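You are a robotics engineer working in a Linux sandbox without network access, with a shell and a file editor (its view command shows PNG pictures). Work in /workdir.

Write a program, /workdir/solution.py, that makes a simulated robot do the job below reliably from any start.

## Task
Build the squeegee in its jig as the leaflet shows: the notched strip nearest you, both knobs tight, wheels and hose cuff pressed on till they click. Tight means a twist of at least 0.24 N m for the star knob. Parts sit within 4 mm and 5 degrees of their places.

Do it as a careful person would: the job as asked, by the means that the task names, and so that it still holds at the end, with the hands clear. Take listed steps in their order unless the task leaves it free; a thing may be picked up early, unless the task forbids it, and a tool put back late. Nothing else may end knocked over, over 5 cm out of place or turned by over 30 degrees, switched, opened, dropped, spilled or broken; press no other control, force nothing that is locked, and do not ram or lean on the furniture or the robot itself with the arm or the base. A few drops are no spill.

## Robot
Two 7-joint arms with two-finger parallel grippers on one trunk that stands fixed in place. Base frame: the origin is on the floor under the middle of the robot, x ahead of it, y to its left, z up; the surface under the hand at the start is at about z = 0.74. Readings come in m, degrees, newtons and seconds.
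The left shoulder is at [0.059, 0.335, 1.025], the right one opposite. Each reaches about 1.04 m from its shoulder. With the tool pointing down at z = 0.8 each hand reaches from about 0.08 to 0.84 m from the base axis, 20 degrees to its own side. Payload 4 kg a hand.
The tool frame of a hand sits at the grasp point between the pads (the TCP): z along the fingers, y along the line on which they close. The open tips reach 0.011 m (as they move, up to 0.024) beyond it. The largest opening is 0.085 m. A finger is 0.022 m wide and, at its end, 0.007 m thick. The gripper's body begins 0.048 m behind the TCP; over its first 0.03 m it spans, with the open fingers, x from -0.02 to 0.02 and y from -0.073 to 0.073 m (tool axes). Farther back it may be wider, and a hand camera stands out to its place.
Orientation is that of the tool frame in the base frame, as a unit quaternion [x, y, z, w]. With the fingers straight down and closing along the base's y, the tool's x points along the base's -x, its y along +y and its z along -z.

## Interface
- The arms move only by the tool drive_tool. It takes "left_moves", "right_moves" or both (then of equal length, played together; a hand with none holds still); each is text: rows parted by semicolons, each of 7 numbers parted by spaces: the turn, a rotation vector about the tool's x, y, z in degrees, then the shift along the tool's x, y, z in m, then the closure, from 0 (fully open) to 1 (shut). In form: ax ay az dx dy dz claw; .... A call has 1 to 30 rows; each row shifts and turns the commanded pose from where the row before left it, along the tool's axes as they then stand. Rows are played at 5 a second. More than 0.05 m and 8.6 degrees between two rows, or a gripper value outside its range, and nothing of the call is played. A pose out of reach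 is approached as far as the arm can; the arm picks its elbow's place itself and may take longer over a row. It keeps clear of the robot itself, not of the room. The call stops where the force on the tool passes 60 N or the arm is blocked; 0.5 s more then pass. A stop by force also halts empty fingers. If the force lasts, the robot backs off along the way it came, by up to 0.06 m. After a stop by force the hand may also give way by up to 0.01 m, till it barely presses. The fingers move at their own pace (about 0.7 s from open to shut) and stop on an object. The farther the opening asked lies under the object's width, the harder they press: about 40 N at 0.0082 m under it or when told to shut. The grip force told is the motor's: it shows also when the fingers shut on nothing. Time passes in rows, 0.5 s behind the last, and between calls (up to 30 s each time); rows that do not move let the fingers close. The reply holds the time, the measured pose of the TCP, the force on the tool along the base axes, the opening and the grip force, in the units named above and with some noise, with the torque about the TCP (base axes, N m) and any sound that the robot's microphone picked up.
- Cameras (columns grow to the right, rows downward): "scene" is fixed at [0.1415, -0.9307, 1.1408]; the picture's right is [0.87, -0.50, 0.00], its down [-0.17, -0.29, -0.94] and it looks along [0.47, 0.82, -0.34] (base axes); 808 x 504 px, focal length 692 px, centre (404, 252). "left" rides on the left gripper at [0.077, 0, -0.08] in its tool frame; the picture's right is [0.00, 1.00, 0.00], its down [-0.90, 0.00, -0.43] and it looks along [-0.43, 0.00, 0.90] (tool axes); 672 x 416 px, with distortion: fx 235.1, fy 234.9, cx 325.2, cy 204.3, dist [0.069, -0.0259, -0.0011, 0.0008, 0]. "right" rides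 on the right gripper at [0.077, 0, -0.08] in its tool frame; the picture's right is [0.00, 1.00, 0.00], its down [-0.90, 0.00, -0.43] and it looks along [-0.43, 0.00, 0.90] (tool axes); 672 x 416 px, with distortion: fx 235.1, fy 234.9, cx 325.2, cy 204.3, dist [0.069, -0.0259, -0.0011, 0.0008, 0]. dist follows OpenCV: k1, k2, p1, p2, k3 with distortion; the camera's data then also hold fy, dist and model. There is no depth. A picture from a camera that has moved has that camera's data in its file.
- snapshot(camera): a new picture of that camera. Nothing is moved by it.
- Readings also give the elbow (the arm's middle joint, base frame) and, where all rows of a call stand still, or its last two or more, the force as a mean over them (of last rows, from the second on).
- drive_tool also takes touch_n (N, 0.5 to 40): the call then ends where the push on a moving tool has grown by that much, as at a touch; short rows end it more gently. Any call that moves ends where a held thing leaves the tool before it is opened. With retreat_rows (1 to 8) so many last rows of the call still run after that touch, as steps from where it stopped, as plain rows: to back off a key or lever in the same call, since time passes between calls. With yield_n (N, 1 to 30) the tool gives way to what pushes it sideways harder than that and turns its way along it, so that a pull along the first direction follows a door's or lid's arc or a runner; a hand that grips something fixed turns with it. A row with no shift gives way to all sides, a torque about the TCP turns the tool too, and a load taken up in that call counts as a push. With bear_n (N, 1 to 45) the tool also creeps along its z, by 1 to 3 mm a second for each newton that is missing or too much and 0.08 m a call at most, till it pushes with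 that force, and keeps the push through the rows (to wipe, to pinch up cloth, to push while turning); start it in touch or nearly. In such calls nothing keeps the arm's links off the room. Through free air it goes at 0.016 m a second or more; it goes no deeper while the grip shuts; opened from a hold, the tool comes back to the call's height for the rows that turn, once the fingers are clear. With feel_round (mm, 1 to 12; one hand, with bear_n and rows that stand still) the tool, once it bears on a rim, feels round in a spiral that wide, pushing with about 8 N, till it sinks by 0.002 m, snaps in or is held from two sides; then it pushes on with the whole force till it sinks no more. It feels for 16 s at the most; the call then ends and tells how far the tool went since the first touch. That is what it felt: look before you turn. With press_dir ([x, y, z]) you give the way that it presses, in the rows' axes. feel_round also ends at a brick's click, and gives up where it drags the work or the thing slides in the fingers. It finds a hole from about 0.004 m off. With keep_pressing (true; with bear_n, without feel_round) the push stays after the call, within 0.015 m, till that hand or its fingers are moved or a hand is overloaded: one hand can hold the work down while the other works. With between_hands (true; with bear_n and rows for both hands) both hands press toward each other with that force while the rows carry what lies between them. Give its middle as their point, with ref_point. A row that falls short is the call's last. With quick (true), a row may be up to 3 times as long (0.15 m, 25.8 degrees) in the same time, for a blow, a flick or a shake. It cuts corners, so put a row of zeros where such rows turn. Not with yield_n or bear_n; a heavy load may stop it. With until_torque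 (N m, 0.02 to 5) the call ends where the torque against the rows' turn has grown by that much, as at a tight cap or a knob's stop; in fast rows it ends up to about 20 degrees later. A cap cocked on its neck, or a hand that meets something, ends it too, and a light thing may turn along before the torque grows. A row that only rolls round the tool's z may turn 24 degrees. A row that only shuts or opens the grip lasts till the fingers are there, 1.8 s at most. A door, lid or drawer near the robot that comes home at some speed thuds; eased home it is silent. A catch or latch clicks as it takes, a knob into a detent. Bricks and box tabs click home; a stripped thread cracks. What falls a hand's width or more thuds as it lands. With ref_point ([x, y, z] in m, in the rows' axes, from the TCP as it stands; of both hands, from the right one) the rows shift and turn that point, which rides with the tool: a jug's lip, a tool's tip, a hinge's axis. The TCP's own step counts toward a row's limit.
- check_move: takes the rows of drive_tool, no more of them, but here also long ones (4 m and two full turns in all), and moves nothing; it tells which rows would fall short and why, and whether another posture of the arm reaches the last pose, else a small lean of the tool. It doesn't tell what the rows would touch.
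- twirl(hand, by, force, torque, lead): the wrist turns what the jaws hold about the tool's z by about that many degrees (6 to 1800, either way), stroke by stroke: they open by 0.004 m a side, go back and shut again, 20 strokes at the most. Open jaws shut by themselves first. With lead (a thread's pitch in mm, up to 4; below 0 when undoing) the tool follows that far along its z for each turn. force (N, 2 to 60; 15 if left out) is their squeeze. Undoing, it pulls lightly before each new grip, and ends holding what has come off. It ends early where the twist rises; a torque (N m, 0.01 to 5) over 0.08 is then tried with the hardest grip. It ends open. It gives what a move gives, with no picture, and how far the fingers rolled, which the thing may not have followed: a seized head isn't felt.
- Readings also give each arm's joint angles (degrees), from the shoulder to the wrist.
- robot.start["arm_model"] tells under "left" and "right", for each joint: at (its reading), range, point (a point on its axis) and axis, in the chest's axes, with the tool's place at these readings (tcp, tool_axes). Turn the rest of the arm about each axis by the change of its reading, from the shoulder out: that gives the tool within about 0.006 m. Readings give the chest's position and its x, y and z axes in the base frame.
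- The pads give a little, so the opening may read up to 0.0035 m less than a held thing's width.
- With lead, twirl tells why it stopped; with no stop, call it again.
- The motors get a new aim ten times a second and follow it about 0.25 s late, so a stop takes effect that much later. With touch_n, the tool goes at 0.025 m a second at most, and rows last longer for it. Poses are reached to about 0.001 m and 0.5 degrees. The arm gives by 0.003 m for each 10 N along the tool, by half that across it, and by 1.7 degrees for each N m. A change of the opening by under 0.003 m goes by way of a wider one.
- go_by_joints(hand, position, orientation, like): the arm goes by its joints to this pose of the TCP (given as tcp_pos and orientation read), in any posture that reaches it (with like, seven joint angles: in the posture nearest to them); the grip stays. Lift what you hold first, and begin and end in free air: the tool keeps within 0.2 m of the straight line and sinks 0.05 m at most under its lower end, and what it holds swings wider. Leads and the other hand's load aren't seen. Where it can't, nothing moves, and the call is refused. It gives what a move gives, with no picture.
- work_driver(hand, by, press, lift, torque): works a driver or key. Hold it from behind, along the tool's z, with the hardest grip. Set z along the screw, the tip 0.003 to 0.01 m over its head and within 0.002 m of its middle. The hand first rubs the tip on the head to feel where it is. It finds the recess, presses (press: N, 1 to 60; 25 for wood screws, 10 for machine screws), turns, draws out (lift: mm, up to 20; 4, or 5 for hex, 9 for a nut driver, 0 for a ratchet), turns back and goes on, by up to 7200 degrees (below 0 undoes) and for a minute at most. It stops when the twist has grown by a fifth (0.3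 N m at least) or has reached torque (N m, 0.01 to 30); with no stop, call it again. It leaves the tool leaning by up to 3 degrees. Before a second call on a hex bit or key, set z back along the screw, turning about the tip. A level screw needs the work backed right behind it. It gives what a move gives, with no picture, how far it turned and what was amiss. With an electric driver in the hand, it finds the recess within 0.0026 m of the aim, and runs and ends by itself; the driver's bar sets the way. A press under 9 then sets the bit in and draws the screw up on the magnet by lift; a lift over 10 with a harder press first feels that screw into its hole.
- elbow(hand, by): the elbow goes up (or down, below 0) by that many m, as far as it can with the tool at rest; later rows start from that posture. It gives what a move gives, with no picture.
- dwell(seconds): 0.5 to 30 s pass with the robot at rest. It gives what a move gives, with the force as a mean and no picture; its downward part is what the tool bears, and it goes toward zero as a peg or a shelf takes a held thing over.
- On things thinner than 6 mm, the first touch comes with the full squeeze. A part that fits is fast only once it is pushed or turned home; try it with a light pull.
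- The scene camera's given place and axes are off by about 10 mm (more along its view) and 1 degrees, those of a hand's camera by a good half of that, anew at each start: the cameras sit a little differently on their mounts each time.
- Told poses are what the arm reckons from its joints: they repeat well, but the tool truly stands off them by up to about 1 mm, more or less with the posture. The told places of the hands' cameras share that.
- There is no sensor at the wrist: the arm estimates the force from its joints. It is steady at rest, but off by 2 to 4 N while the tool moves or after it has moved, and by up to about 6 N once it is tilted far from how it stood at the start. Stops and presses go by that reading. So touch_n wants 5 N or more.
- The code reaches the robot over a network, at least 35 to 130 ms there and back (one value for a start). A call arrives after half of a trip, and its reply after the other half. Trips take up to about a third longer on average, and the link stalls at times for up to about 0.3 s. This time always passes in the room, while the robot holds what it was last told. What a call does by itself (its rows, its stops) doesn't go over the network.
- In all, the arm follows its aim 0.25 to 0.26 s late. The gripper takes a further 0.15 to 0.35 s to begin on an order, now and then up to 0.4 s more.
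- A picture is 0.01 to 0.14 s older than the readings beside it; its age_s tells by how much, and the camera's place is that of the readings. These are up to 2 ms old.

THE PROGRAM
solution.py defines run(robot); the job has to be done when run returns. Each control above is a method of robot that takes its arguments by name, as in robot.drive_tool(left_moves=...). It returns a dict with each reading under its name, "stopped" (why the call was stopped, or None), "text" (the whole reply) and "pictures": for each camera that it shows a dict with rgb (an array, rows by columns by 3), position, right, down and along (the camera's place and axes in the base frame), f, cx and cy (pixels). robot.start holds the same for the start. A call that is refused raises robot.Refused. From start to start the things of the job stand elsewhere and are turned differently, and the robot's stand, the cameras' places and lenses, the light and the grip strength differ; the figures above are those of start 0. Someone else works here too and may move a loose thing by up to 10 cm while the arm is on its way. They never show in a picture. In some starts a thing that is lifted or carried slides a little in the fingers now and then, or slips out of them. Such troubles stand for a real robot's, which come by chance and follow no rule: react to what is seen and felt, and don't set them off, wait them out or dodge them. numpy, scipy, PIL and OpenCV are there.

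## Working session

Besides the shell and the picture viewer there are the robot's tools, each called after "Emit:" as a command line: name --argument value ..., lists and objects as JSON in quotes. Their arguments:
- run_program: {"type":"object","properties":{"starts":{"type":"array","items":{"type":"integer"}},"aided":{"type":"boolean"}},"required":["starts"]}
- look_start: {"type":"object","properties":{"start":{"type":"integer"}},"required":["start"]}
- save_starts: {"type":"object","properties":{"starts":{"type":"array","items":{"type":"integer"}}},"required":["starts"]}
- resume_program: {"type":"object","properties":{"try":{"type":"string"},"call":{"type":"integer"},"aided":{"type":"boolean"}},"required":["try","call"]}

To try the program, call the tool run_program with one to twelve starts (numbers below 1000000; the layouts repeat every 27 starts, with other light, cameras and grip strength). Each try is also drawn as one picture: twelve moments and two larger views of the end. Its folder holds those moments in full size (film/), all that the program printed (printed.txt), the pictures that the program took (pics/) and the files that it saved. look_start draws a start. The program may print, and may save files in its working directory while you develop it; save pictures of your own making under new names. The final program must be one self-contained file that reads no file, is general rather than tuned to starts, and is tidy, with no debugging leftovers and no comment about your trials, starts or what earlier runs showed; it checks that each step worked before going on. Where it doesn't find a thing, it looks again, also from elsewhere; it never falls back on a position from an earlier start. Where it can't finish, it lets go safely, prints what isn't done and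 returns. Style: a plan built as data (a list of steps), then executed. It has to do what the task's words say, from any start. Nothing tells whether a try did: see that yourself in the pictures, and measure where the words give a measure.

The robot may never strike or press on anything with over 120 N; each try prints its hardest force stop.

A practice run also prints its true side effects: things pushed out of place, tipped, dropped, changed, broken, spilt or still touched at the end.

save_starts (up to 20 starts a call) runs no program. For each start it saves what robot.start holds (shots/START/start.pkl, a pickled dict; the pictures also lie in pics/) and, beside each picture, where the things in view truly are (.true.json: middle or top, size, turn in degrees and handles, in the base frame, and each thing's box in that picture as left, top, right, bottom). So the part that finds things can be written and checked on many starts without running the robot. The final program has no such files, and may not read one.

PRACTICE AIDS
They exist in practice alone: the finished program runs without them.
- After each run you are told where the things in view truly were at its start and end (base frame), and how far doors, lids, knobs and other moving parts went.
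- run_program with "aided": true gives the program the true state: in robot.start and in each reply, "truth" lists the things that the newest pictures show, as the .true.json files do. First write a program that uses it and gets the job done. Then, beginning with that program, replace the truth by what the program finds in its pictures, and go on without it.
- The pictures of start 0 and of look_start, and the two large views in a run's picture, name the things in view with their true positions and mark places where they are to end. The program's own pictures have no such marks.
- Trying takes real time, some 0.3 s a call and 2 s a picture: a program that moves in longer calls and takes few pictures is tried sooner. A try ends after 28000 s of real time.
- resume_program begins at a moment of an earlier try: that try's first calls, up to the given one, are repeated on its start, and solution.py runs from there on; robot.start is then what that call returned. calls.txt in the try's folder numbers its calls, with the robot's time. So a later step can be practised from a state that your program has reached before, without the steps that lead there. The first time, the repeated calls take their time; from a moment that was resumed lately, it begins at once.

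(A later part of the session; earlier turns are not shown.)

View /workdir/dev/m.png

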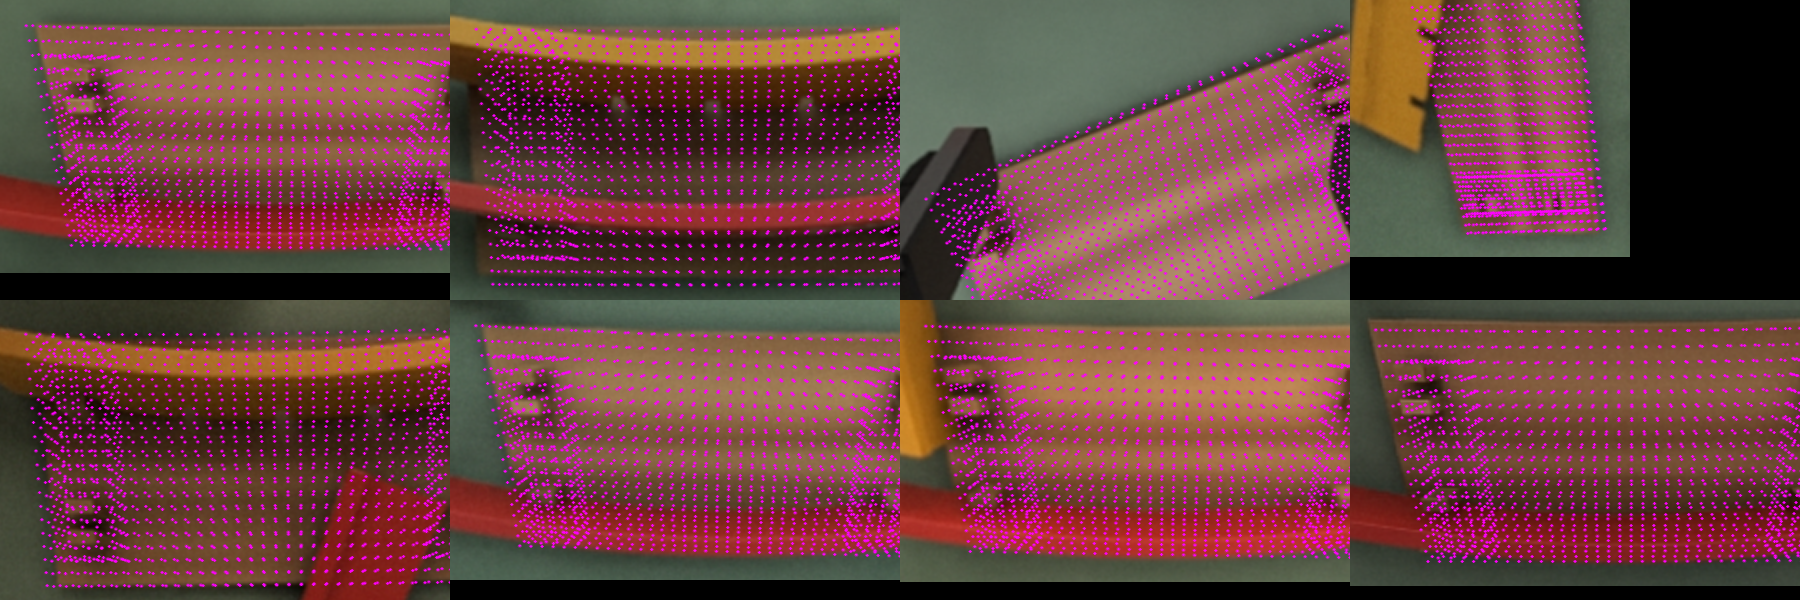

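```bash
cd /workdir && ls . src dev runs && cat src/10_geometry.py src/20_shapes.py
```

```text
.:
dev
pics
runs
shots
solution.py
src
start0

dev:
base.py
c1.py
cams.py
e1.py
e2.py
e3.py
e4.py
e5.py
e6.py
e7.py
e8.py
g0.py
g1.pkl
g1.py
g2.py
g3.pkl
g3.py
g4.py
g5.py
hook.py
lib.py
m.png
m0.png
m1.png
m2.png
mont.py
t.png
t1.py
t2.py
t3.pkl
t3.py
t4.pkl
t4.py
t5.pkl
t5.py
t6.py
tab.py
u.png

runs:
002_start1
004_start1
005_start1
006_start5
007_start5
008_start5
009_start5
010_start5
011_start5
012_start2
013_start10
013_start11
013_start12
013_start14
013_start16
013_start17
013_start19
013_start20
013_start23
013_start25
013_start26
013_start8

src:
10_geometry.py
20_shapes.py
30_vision.py
35_search.py
40_arm.py
"""Builds the squeegee in its jig with two arms and their hand cameras.

The parts are known by their shapes. They are found in the pictures by colour and
outline, measured by fitting their edges, and put together in the order of PLAN.
Poses are 4 x 4 matrices in the base frame; lengths are in m, angles in degrees.
"""
from functools import cached_property, lru_cache
from itertools import product

import cv2
import numpy as np
from numpy.linalg import inv, norm
from scipy.spatial.transform import Rotation

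MM = 0.001
TABLE = 0.74
UP = np.array([0.0, 0.0, 1.0])


class Trouble(Exception):
    """A step did not work out."""


# ---------------------------------------------------------------- poses

def shift(x=0.0, y=0.0, z=0.0):
    pose = np.eye(4)
    pose[:3, 3] = x, y, z
    return pose


def turn(x=0.0, y=0.0, z=0.0):
    """The pose that turns by this rotation vector."""
    pose = np.eye(4)
    pose[:3, :3] = cv2.Rodrigues(np.radians([x, y, z]))[0]
    return pose


def rotation_vector(pose):
    return Rotation.from_matrix(pose[:3, :3]).as_rotvec(degrees=True)


def carry(pose, points):
    """Points given in the pose's frame, in the frame that the pose is given in."""
    return np.asarray(points) @ pose[:3, :3].T + pose[:3, 3]


def nudged(pose, step):
    """The pose shifted by step[:3] and turned by step[3:] about its origin, along the base axes."""
    out = turn(*step[3:]) @ pose
    out[:3, 3] = pose[:3, 3] + step[:3]
    return out


def offset(pose, other):
    """The step that takes a pose to the other one (see nudged)."""
    return np.r_[other[:3, 3] - pose[:3, 3], rotation_vector(other @ inv(pose))]


def unit(vectors):
    return vectors / np.maximum(norm(vectors, axis=-1, keepdims=True), 1e-12)


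def wrap(angle):
    return (angle + 180.0) % 360.0 - 180.0


def bearing(vector):
    return np.degrees(np.arctan2(vector[..., 1], vector[..., 0]))


def angle_between(a, b):
    return np.degrees(np.arccos(np.clip((unit(a) * unit(b)).sum(-1), -1, 1)))


def grid(xs, ys, zs):
    return np.array(list(product(xs, ys, zs)), float)


def tool_pose(position, twist, lean=(0.0, 0.0)):
    """A tool that points down, twisted about the vertical, then leaned about its own x and y."""
    return shift(*position) @ turn(z=twist) @ turn(y=180) @ turn(*lean)


def tool_coordinates(pose):
    """Position, twist and lean of a tool pose, as six numbers (see tool_pose)."""
    swing = unit(np.cross(-UP, pose[:3, 2])) * angle_between(-UP, pose[:3, 2])
    upright = (turn(*-swing) @ pose)[:3, :3]
    return np.r_[pose[:3, 3], bearing(-upright[:, 0]), (swing @ upright)[:2]]


# ---------------------------------------------------------------- shapes
# Sizes in mm. x runs along a part, y to its convex side, z up from its underside.

ARC = 0.6

# Mixes of red, green and blue in which a face stands out from what lies behind it.
LIGHT, DARK = (0.5, 0, 0.5), (0, -1, 0)
YELLOW, RED, BLUE = (0.3, 0.5, -0.8), (0.8, -0.8, 0), (-0.5, -0.4, 0.9)


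def sag(x):
    """How far the squeegee's centre line has bent away, this far from its middle."""
    return np.sqrt(ARC ** 2 - np.minimum(np.square(x), 0.06)) - ARC


def spaced(low, high, spacing):
    """Even points from low to high, the ends included."""
    return np.linspace(low, high, int(np.ceil((high - low) / spacing)) + 1)


class Box:
    """A block, or a hole in one. Its edges are looked for only if it has a tone."""

    def __init__(self, x, y, z, tone=None, hole=False):
        self.low, self.high = np.sort([x, y, z]).T * MM
        self.tone, self.hole = tone, hole

    def gaps(self, x, y, z):
        return [np.maximum(low - v, v - high) for low, high, v in zip(self.low, self.high, (x, y, z))]

    def skin(self, spacing):
        points = grid(*(spaced(low, high, spacing) for low, high in zip(self.low, self.high)))
        return points[np.max(self.gaps(*points.T), 0) > -1e-6]

    def edges(self):
        """Points on the edges, each with the normals of its two faces."""
        for along, a, b in ((0, 2, 1), (1, 2, 0), (2, 0, 1)):
            length = self.high[along] - self.low[along]
            marks = spaced(self.low[along], self.high[along], 6 * MM if length > 0.06 else 3 * MM)
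            for side_a, side_b in product((-1, 1), repeat=2):
                if not self.hole or (a, side_a) == (2, 1):
                    first, second = np.eye(3)[a] * side_a, np.eye(3)[b] * side_b
                    for mark in (marks[1:] + marks[:-1]) / 2:
                        point = np.where(first + second > 0, self.high, self.low)
                        point[along] = mark
                        yield point, first, -second if self.hole else second


class Post:
    """An upright cylinder on the centre line, or a bore; it may have five lobes."""

    def __init__(self, radius, z, x=0, tone=None, hole=False, lobes=0):
        self.radius, self.z, self.x, self.lobes = radius * MM, np.multiply(z, MM), x * MM, lobes * MM
        self.tone, self.hole = tone, hole

    def gaps(self, x, y, z):
        return [np.hypot(x - self.x, y) - self.radius + self.lobes, np.maximum(self.z[0] - z, z - self.z[1])]

    def rim(self, spacing):
        angle = spaced(0, 2 * np.pi, min(spacing / self.radius, 0.5))[1:]
        out = np.c_[np.cos(angle), np.sin(angle), 0 * angle]
        radius, slope = self.radius + self.lobes * np.cos(5 * angle), -5 * self.lobes * np.sin(5 * angle)
        normals = unit(out * radius[:, None] - np.cross(UP, out) * slope[:, None])
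        return out * radius[:, None] + [self.x, 0, 0], normals

    def skin(self, spacing):
        return np.vstack([self.rim(spacing)[0] + z * UP for z in spaced(*self.z, spacing)])

    def edges(self):
        for point, normal in zip(*self.rim(2 * MM)):
            yield point + self.z[1] * UP, UP, -normal if self.hole else normal
            if not self.hole:
                yield point + self.z[0] * UP, -UP, normal


class Shape:
    """A set of boxes and posts. A bent one follows the squeegee's arc; a soft one shows only its outline."""

    def __init__(self, *pieces, bent=False, soft=False):
        self.pieces, self.bent, self.soft = pieces, bent, soft
        self.solids = [piece for piece in pieces if not piece.hole]

    def bend(self, points):
        return points + np.outer(sag(points[:, 0]) * self.bent, [0, 1, 0])

    def distance(self, points):
        """How far the points, in the shape's frame, lie outside of it."""
        x, y, z = np.moveaxis(points, -1, 0)
        y = y - sag(x) * self.bent
        gaps = (np.array(solid.gaps(x, y, z)) for solid in self.solids)
        return np.min([norm(np.maximum(gap, 0), axis=0) + np.minimum(gap.max(0), 0) for gap in gaps], 0)

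    @cached_property
    def skin(self):
        """Points all over the surface."""
        return self.bend(np.vstack([solid.skin(max(6 * MM, norm(np.ptp(solid.skin(1), axis=0)) / 40))
                                    for solid in self.solids]))

    @cached_property
    def bounds(self):
        return self.skin.min(0), self.skin.max(0)

    @cached_property
    def edges(self):
        """Arrays of edge points, the normals of their two faces, their tones and whether they rim a hole."""
        rows = [(*edge, piece.tone, piece.hole) for piece in self.pieces if piece.tone for edge in piece.edges()]
        points, first, second, tones, holes = map(np.array, zip(*rows))
        across = 0.3 * MM * (first - second)
        bare = np.minimum(*(self.distance(self.bend(points + step)) for step in (across, -across))) > 0
        slope = points[:, 0] / (ARC + sag(points[:, 0])) * self.bent
        first, second = (unit(normal + np.outer(slope * normal[:, 1], [1, 0, 0])) for normal in (first, second))
        return [array[bare | holes] for array in (self.bend(points), first, second, tones, holes)]


def both(size):
    return -size, size


def strip_shape(tone):
    return Shape(Box(both(150), both(4.5), (35, 43), tone), Box(both(150), both(1.7), (0, 35), tone),
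                 bent=True, soft=True)


STUD, PIN, SLOT = 94, 179, 15
ENDS = (-1, 1)

JIG = Shape(Box(both(207), both(36), (0, 6), DARK),
            *(Box((162.4 * e, 207.1 * e), both(33), (6, 32), LIGHT) for e in ENDS),
            *(Box((201.4 * e, 207.1 * e), both(33), (32, 38), LIGHT) for e in ENDS),
            *(Box((175 * e, 201.4 * e), (27.3 * s, 33 * s), (32, 38), LIGHT) for e in ENDS for s in ENDS), bent=True)
FRAME = Shape(Box(both(200), both(26), (0, 12), LIGHT), Box(both(20), both(8), (0, 12), LIGHT, hole=True),
              *(Box(both(151.5), (SLOT * s - 2.6, SLOT * s + 2.6), (0, 12), LIGHT, hole=True) for s in ENDS),
              *(Post(3, (12, 36), STUD * e) for e in ENDS), *(Post(4, (12, 33), PIN * e) for e in ENDS), bent=True)
NOTCHED, PLAIN = strip_shape(YELLOW), strip_shape(RED)
COVER = Shape(Box(both(155), both(26), (0, 15), DARK), Post(15.5, (15, 31)),
              Post(12, (15, 31), 0, LIGHT, hole=True),
              *(Post(4, (0, 15), STUD * e, LIGHT, hole=True) for e in ENDS), bent=True)
KNOB = Shape(Post(14.6, (11, 23), 0, YELLOW, lobes=2.7), Post(9, (0, 11)), Post(3.2, (0, 23), 0, YELLOW, hole=True))
WHEEL = Shape(Post(22, (0, 12)), Post(15.6, (11.9, 13), 0, LIGHT), Post(4.5, (0, 13.8), 0, LIGHT, hole=True))
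CUFF = Shape(Post(20.4, (0, 18)), Post(17, (18, 44), 0, BLUE), Post(12.9, (0, 44), 0, BLUE, hole=True), soft=True)
LEAFLET = Shape(Box(both(220), (-3, 70), (0, 335)))
RACK = Shape(Box(both(106), both(53), (0, 6)), *(Box((68 * e, 92 * e), both(42), (6, 25)) for e in ENDS))
CARTON = Shape(Box(both(75), both(55), (0, 72)))

WIDEST = 0.0853


def fingertip(opening):
    """How far the fingertips reach beyond the TCP at this opening."""
    return np.interp(opening, [0.017, 0.034, 0.051, 0.068, 0.0853], [0.0242, 0.0232, 0.0208, 0.0167, 0.011])


@lru_cache
def gripper(opening):
    """The hand in its tool frame: pads, fingers, knuckles, body and camera."""
    gap, tip = opening / 2 / MM, fingertip(opening) / MM
    pieces = []
    for s in ENDS:
        pieces += [Box(both(11), (gap * s, (gap + 7) * s), (tip - 38, tip)),
                   Box(both(9), ((gap + 7) * s, (gap + 13) * s), (tip - 38, tip - 10)),
                   Box(both(14), (gap * s, (gap + 26) * s), (tip - 62, tip - 38))]
    return Shape(*pieces, Box(both(20), both(gap + 31), (-85, -48)), Box(both(40), both(40), (-200, -80)),
                 Box((40, 105), both(25), (-125, -72)))


class Thing:
    """A shape somewhere in the room."""

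    def __init__(self, name, shape, pose=None):
        self.name, self.shape, self.pose = name, shape, pose

    @property
    def middle(self):
        return carry(self.pose, np.mean(self.shape.bounds, 0))

    def distance(self, points, beyond=0.03):
        """How far the points lie from it; all greater distances are given as `beyond`."""
        local = carry(inv(self.pose), points)
        low, high = self.shape.bounds
        near = ((local > low - beyond) & (local < high + beyond)).all(-1)
        distances = np.full(near.shape, float(beyond))
        if near.any():
            distances[near] = np.minimum(self.shape.distance(local[near]), beyond)
        return distances
```

```bash
cd /workdir && cat src/30_vision.py src/35_search.py
```

```text
# ---------------------------------------------------------------- cameras

TABLE_COLOUR = np.array([115.0, 150.0, 120.0])


def told_pose(picture):
    pose = shift(*picture["position"])
    pose[:3, :3] = Rotation.from_matrix(np.c_[picture["right"], picture["down"], picture["along"]]).as_matrix()
    return pose


class Camera:
    """A hand camera: where it is said to sit in the tool frame, where it truly sits, and its colour balance."""

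    def __init__(self, tool, picture):
        self.told = inv(tool) @ told_pose(picture)
        self.lens, self.size = picture, picture["rgb"].shape[:2]
        self.gain = np.ones(3, np.float32)
        self.remount(self.told)

    def remount(self, mount):
        self.mount, self.masks = mount, {}

    def project(self, points):
        """The pixels of points given in the camera's frame."""
        x, y, z = np.moveaxis(points, -1, 0)
        x, y = x / np.maximum(z, 1e-3), y / np.maximum(z, 1e-3)
        square = np.minimum(x * x + y * y, 3)
        k1, k2, p1, p2 = self.lens["dist"][:4]
        swell = 1 + square * (k1 + k2 * square)
        bent_x = x * (swell + 2 * p1 * np.clip(y, -2, 2)) + p2 * (square + 2 * np.minimum(x * x, 3))
        bent_y = y * (swell + 2 * p2 * np.clip(x, -2, 2)) + p1 * (square + 2 * np.minimum(y * y, 3))
        pixels = np.stack([bent_x * self.lens["f"] + self.lens["cx"], bent_y * self.lens["fy"] + self.lens["cy"]], -1)
        return np.clip(pixels, -3000, 3000)

    def mask(self, opening):
        """The pixels that the camera's own hand leaves free."""
        if opening not in self.masks:
            free = np.zeros(self.size, np.uint8)
            free[1:-1, 1:-1] = 1
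            for solid in gripper(opening).solids[:-2]:
                pixels = self.project(carry(inv(self.mount), solid.skin(0.02)))
                cv2.fillConvexPoly(free, cv2.convexHull(pixels.round().astype(np.int32)), 0)
            self.masks[opening] = cv2.erode(free, np.ones((7, 7), np.uint8))
        return self.masks[opening]


class View:
    """A picture with the place that it was taken from."""

    def __init__(self, picture, camera, opening):
        self.smooth = cv2.GaussianBlur(picture["rgb"].astype(np.float32), (0, 0), 0.6)
        self.camera, self.opening = camera, round(opening, 3)
        self.tool = told_pose(picture) @ inv(camera.told)
        self.error = np.zeros(6)

    @property
    def pose(self):
        return nudged(self.tool @ self.camera.mount, self.error)

    def project(self, points):
        return self.camera.project(carry(inv(self.pose), points))

    def shows(self, pixels):
        return sample(self.camera.mask(self.opening), pixels, cv2.INTER_NEAREST) > 0

    def colours(self, pixels):
        return sample(self.smooth, pixels) * self.camera.gain


def sample(image, pixels, how=cv2.INTER_LINEAR):
    """The image's values at a list or a table of pixels."""
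    table = pixels.astype(np.float32)
    return cv2.remap(image, table[None], None, how)[0] if table.ndim == 2 else cv2.remap(image, table, None, how)


# ---------------------------------------------------------------- measuring by edges

RAY = np.r_[2:20:2, 20:50:3, 50:125:6, 140:330:40] * MM


def slack(shifts, turns):
    """How far a pose may be off along its own axes (mm) and about them (degrees); a number counts for all three."""
    return np.maximum(np.r_[np.ones(3) * shifts * MM, np.ones(3) * turns], [1e-6] * 3 + [1e-4] * 3)


ARM_ERROR, FIXED, MOUNT_ERROR = slack(0.5, 0.1), slack(0, 0), slack(5, 0.5)


def visible_edges(view, thing, scene):
    """The edge points of a thing that should show: their indices, their way in the picture and their tones."""
    points, first, second, tones, holes = thing.shape.edges
    points, first, second = carry(thing.pose, points), first @ thing.pose[:3, :3].T, second @ thing.pose[:3, :3].T
    sight = view.pose[:3, 3] - points
    faces = [(normal * sight).sum(1) > 0 for normal in (first, second)]
    crease = faces[0] & faces[1]
    first_inside = np.where(crease, first[:, 2] > second[:, 2], faces[0])
    sharp = holes | (abs(first[:, 2] - second[:, 2]) > 0.5) & (not thing.shape.soft)
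    shown = np.where(crease, sharp, faces[0] | faces[1] & ~holes)
    index = np.flatnonzero(shown & view.shows(view.project(points)))
    lift = first + second * ~holes[:, None]
    rays = (points + 0.4 * MM * lift)[index, None] + unit(sight)[index, None] * RAY[:, None]
    for other in [thing] + [other for other in scene if other is not thing]:
        margin = 0 if other is thing else np.minimum(RAY / 10, 1.5 * MM)
        clear = (other.distance(rays, 2 * MM) > margin).all(1)
        index, rays = index[clear], rays[clear]
    way = np.cross(first, second) * np.where(first_inside, 1, -1)[:, None]
    return index, way[index], np.where((crease & ~holes)[:, None], 1 / 3, tones)[index]


def find_edges(view, points, way, tones, reach):
    """Looks across each edge for the steepest fall of its tone. Gives pixels, normals and which were found."""
    pixels = view.project(points)
    along = unit(view.project(points + 0.1 * MM * way) - pixels)
    normals = along[:, ::-1] * [-1, 1]
    reach = np.clip(reach * view.camera.lens["f"] / norm(points - view.pose[:3, 3], axis=1), 2, 30)
    steps = np.arange(-np.ceil(reach.max()) - 1, np.ceil(reach.max()) + 1.1, 0.5)
    lines = pixels[:, None] + normals[:, None] * steps[:, None]
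    profile = sum(view.colours(lines + along[:, None] * side) for side in (-1, 0, 1)) / 3
    tone = np.einsum("nsc,nc->ns", profile, tones)
    fall, steps = tone[:, :-2] - tone[:, 2:], steps[2:-2]
    before, here, after = fall[:, :-2], fall[:, 1:-1], fall[:, 2:]
    peaks = (here > 3) & (here >= before) & (here > after) & (abs(steps) <= reach[:, None])
    peaks &= view.shows(lines[:, 2:-2])
    best = np.arange(len(points)), np.argmax(peaks * here * (1 - 0.6 * (steps / reach[:, None]) ** 2), 1)
    fine = 0.25 * (before - after)[best] / np.minimum((before - 2 * here + after)[best], -1e-6)
    return pixels + normals * (steps[best[1]] + fine)[:, None], normals, peaks[best], reach


def fit(views, slacks, scene=(), reaches=(6, 3, 1.5, 1), cameras=(), exact=None):
    """Moves the things (the keys of slacks) till their edges lie on those in the views.

    Each view may be off by the arm's error, except the exact one; the mounts of the given cameras
    are fitted too. Gives for each thing the share of its edges that agree with the pictures.
    """
    things, start = list(slacks), {thing: thing.pose for thing in slacks}
    column = {key: np.arange(6) + 6 * i for i, key in enumerate([*things, *views, *cameras])}
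    spread = np.concatenate([*slacks.values(), *(FIXED if view is exact else ARM_ERROR for view in views),
                             *(MOUNT_ERROR for _ in cameras)])
    for reach in reaches:
        matches, tally = [], {thing: np.array([0.0, 10.0]) for thing in things}
        for view in views:
            for thing in things:
                index, way, tones = visible_edges(view, thing, scene)
                if len(index):
                    local = thing.shape.edges[0][index]
                    *found, hit, pixel_reach = find_edges(view, carry(thing.pose, local), way, tones, reach * MM)
                    matches.append((view, thing, local[hit], found[0][hit], found[1][hit], pixel_reach[hit]))
                    tally[thing][1] += len(index)
        for last in (False, False, True):
            strayed = np.concatenate([*(offset(np.eye(4), inv(start[thing]) @ thing.pose) for thing in things),
                                      *(view.error for view in views),
                                      *(offset(camera.told, camera.mount) for camera in cameras)])
            normal, right = np.diag(spread ** -2), -strayed / spread ** 2
            for view, thing, local, targets, normals, pixel_reach in matches:
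                points = carry(thing.pose, local)
                pixels = view.project(points[:, None] + np.eye(4, 3, -1) * 1e-5)
                miss = ((pixels[:, 0] - targets) * normals).sum(1)
                slope = np.einsum("nkc,nc->nk", pixels[:, 1:] - pixels[:, :1], normals) / 1e-5

                def lever(pivot):
                    return np.c_[slope, np.radians(np.cross(points - pivot, slope))]

                blocks = [lever(thing.pose[:3, 3]) @ np.kron(np.eye(2), thing.pose[:3, :3]), -lever(view.pose[:3, 3])]
                keys = [thing, view]
                if view.camera in cameras:
                    blocks.append(blocks[1] @ np.kron(np.eye(2), view.tool[:3, :3]))
                    keys.append(view.camera)
                rows, at = np.hstack(blocks), np.concatenate([column[key] for key in keys])
                weight = 1 / (1 + (miss / (pixel_reach / 4)) ** 2)
                normal[np.ix_(at, at)] += rows.T @ (rows * weight[:, None])
                right[at] -= rows.T @ (miss * weight)
                tally[thing][0] += last * (abs(miss) < 1).sum()
            step = np.linalg.solve(normal * np.outer(spread, spread), right * spread) * spread
            for thing in things:
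                thing.pose = thing.pose @ nudged(np.eye(4), step[column[thing]])
            for view in views:
                view.error = view.error + step[column[view]]
            for camera in cameras:
                camera.remount(nudged(camera.mount, step[column[camera]]))
    return {thing: agree / expected for thing, (agree, expected) in tally.items()}


# ---------------------------------------------------------------- finding things by colour

CELL = 2.5 * MM
BENCH = (0.2, 1.05), (-0.8, 0.8)


def balance_colours(camera, views):
    """Sets the camera's gains so that the table has its known colour."""
    points = grid(spaced(0.45, 0.8, 0.01), spaced(-0.55, 0.55, 0.01), [TABLE])
    colours = []
    for view in views:
        pixels = view.project(points)
        colours.append(sample(view.smooth, pixels)[view.shows(pixels)] + 1)
    colours = np.vstack(colours)
    greenness = 2 * colours[:, 1] / (colours[:, 0] + colours[:, 2])
    table = colours[abs(greenness - np.percentile(greenness, 70)) < 0.06]
    camera.gain = (TABLE_COLOUR / np.median(table, 0)).astype(np.float32)


def ramp(value, none, full):
    return np.clip((value - none) / (full - none), 0, 1)


def colour_classes(colours):
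    """How much each colour belongs to each class, from 0 to 1."""
    red, green, blue = np.moveaxis(colours, -1, 0)
    level = (red + green + blue) / 3
    warm, lush = (red - green) / (level + 10), (green - blue) / (level + 10)
    grey = ramp(abs(warm), 0.2, 0.11) * ramp(abs(lush - 0.03), 0.26, 0.16)
    return {"table": ramp(warm, -0.08, -0.16) * ramp(lush, 0.02, 0.1),
            "light": grey * ramp(level, 105, 135),
            "dark": grey * ramp(level, 140, 110),
            "yellow": ramp(lush - 0.6 * abs(warm), 0.2, 0.35) * ramp(warm, -0.15, -0.05),
            "red": ramp(warm, 0.7, 1.0) * ramp(lush, 0.45, 0.3),
            "brown": ramp(warm, 0.15, 0.25) * ramp(warm, 0.8, 0.65) * ramp(lush - 0.6 * warm, 0.4, 0.3) * ramp(lush, 0.1, 0.2),
            "blue": ramp(lush, -0.2, -0.4)}


class Chart:
    """What several views show of the table, as level maps of the colour classes."""

    def __init__(self, views):
        self.views, self.layers = views, {}
        self.xs, self.ys = (np.arange(*span, CELL) for span in BENCH)

    def layer(self, height):
        """The classes this many mm over the table: their mean over the views, and the most table that any shows."""
        if height not in self.layers:
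            points = np.stack(np.meshgrid(self.xs, self.ys, [TABLE + height * MM], indexing="ij"), -1)[:, :, 0]
            sums, total, bare = {}, 1e-6, 0
            for view in self.views:
                pixels = view.project(points)
                weight = view.shows(pixels) / norm(points - view.pose[:3, 3], axis=-1) ** 4
                classes = colour_classes(view.colours(pixels))
                sums = {name: sums.get(name, 0) + share * weight for name, share in classes.items()}
                total, bare = total + weight, np.maximum(bare, classes["table"] * (weight > 0))
            self.layers[height] = {"bare": bare, **{name: share / total for name, share in sums.items()}}
        return self.layers[height]

    def at(self, height, name, points):
        cells = np.round((points[..., :2] - [self.xs[0], self.ys[0]]) / CELL).astype(int)
        return self.layer(height)[name][cells[..., 0].clip(0, len(self.xs) - 1), cells[..., 1].clip(0, len(self.ys) - 1)]

    @cached_property
    def table_spots(self):
        """Points all over the table's top."""
        bare = cv2.morphologyEx((self.layer(12)["table"] > 0.6).astype(np.uint8), cv2.MORPH_OPEN, np.ones((9, 9)))
        top = np.zeros_like(bare)
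        if bare.any():
            cv2.fillConvexPoly(top, cv2.convexHull(cv2.findNonZero(bare)), 1)
        rows, columns = np.nonzero(cv2.dilate(top, np.ones((9, 9)))[::2, ::2])
        return np.c_[self.xs[2 * rows], self.ys[2 * columns], np.full(len(rows), TABLE)]

    def best_of(self, pattern, origins, twist, count):
        """The origins at which the pattern, twisted so, matches best, as (score, pose)."""
        score = np.ones(len(origins))
        for height, name, wanted, points in pattern:
            share = self.at(height, name, origins[:, None, :2] + carry(turn(z=twist), points)[:, :2]).mean(1)
            score = score * (share if wanted else 1 - share)
            origins, score = origins[score > 0.12], score[score > 0.12]
        return [(score[i], shift(*origins[i]) @ turn(z=twist)) for i in np.argsort(-score)[:count]]

    def search(self, pattern, count):
        """The best places for a pattern on the table, as (score, pose), the best first."""
        height, name, _, points = pattern[0]
        spots = self.table_spots[self.at(height, name, self.table_spots) > 0.3]
        twists = range(0, 360, 4) if np.ptp(points[:, 0]) > 0.1 else [0]
        rough = [match for twist in twists for match in self.best_of(pattern, spots, twist, 400 // len(twists))]
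        nearby = grid(*[np.arange(-2, 3) * CELL] * 2, [0])
        fine = [match for _, pose in distinct(rough, count + 3) for twist in (-3, -2, -1, 0, 1, 2, 3)
                for match in self.best_of(pattern, pose[:3, 3] + nearby, bearing(pose[:3, 0]) + twist, 1)]
        return distinct(fine, count)


def distinct(matches, count):
    """The best of the (score, pose) pairs that are not at the same place."""
    best = []
    for score, pose in sorted(matches, key=lambda match: -match[0]):
        if len(best) < count and all(norm(pose[:3, 3] - other[:3, 3]) > 0.03 or pose[:3, 0] @ other[:3, 0] < 0.85
                                     for _, other in best):
            best.append((score, pose))
    return best


def band(length, *ys, start=0, bent=True):
    """Points in mm along a part, at these distances from its centre line."""
    points = grid(spaced(start or -length, length, 25), ys, [0]) * MM
    return points + np.outer(sag(points[:, 0]) * bent, [0, 1, 0])


def ends(x, *ys, bent=True):
    return np.vstack([band(x * e, *ys, start=x * e, bent=bent) for e in ENDS])


def ring(*radii):
    return np.vstack([Post(radius, (0, 0)).rim(0.008)[0] for radius in radii])


ON_TABLE, ANYHOW = slack((8, 8, 0), (0, 0, 10)), slack(8, (8, 4, 4))
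UPRIGHT = [np.eye(4)]
ON_ITS_SIDE = [shift(0, 0.0215, 0.022) @ turn(x=90), shift(0, -0.0215, 0.005) @ turn(x=-90)]


def strip_looks(colour):
    standing = [(40, colour, True, band(140, 0)), (12, colour, True, band(140, 0)),
                (40, colour, False, band(140, -15, 15)), (40, colour, False, ends(160, 0))]
    lying = [(12, colour, True, band(140, -15, 0, 15, bent=False)), (12, colour, False, band(140, -30, 30, bent=False)),
             (12, colour, False, ends(160, -12, 0, 12, bent=False))]
    return [(standing, [shift(z=0.003)], ANYHOW), (lying, ON_ITS_SIDE, ANYHOW)]


# How each shape may look from above: a pattern of (height in mm, colour class, whether it should show, points),
# the poses that the shape may have in that pattern, and how far it may be off them.
LOOKS = {
    JIG: [([(12, "dark", True, band(140, -24, 0, 24)), (32, "light", True, band(197, -22, 0, 22, start=172)),
            (32, "light", True, band(-172, -22, 0, 22, start=-197)), (12, "dark", False, band(140, -46, 46)),
            (32, "light", False, ends(220, -20, 0, 20))], UPRIGHT, ON_TABLE)],
    FRAME: [([(12, "light", True, band(190, -21, 0, 21)), (12, "light", False, band(190, -34, 34)),
              (12, "light", False, ends(210, -18, 0, 18))], UPRIGHT, ON_TABLE)],
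    COVER: [([(12, "dark", True, band(145, -19, 0, 19)), (12, "dark", False, band(145, -35, 35)),
              (12, "dark", False, ends(166, -18, 0, 18))], UPRIGHT, ON_TABLE)],
    NOTCHED: strip_looks("yellow"),
    PLAIN: strip_looks("red"),
    KNOB: [([(22, "yellow", True, ring(6, 10)), (22, "yellow", False, ring(25))],
            [turn(z=twist) for twist in (0, 24, 48)], ON_TABLE)],
    WHEEL: [([(12, "light", True, ring(8, 12)), (12, "light", False, ring(28)), (12, "bare", True, ring(28)),
              (12, "table", False, ring(18))], UPRIGHT, ON_TABLE)],
    CUFF: [([(22, "blue", True, ring(15)), (40, "blue", False, ring(30))], UPRIGHT, ON_TABLE)],
}

# Things that only have to be kept clear of: name, shape, pattern, pose in the pattern.
FURNISHINGS = [
    ("leaflet", LEAFLET, [(0, "light", True, band(195, 12, 40, bent=False)), (0, "bare", False, band(195, 12, 50, 90, bent=False)),
                          (0, "bare", True, band(195, -10, -25, bent=False)), (0, "bare", True, ends(225, 10, 40, bent=False))],
     turn(x=-35)),
    ("rack", RACK, [(0, "brown", True, band(96, -43, -15, 0, 15, 43, bent=False)), (0, "bare", False, band(99, -47, 47, bent=False)),
                    (0, "brown", False, band(96, -62, 62, bent=False)), (0, "brown", False, ends(115, -40, 0, 40, bent=False))],
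     np.eye(4)),
    ("carton", CARTON, [(70, "brown", True, band(60, -40, 0, 40, bent=False)), (70, "bare", False, band(65, -45, 45, bent=False)),
                        (70, "brown", False, band(60, -62, 62, bent=False)), (70, "brown", False, ends(82, -40, 0, 40, bent=False))],
     np.eye(4)),
]


def best_fit(views, thing, guesses, scene, reaches=(6, 4, 2, 1.5)):
    """Fits the thing from each guess (pose, slack), leaves it at the best, and gives that one's agreement."""
    errors, results = [view.error for view in views], []
    for thing.pose, freedom in guesses:
        results.append((fit(views, {thing: freedom}, scene, reaches)[thing], thing.pose))
        for view, error in zip(views, errors):
            view.error = error
    agreement, thing.pose = max(results, key=lambda result: result[0])
    return agreement


def find(thing, chart, scene):
    """Looks all over the chart for the thing, though not where others like it are. Gives the agreement."""
    others = [other for other in scene if other is not thing and other.shape in (thing.shape, LEAFLET)]
    matches = [(score, pose, poses, freedom) for pattern, poses, freedom in LOOKS[thing.shape]
               for score, pose in chart.search(pattern, 5)
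               if all(other.distance(pose[None, :3, 3] + 0.012 * UP)[0] > 0.012 for other in others)]
    if not matches:
        return 0
    best = max(score for score, *_ in matches)
    guesses = [(pose @ within, freedom) for score, pose, poses, freedom in matches for within in poses
               if score > 0.75 * best]
    views = sorted(chart.views, key=lambda view: norm(view.pose[:3, 3] - guesses[0][0][:3, 3]))
    return best_fit(views[:8], thing, guesses, scene)
```

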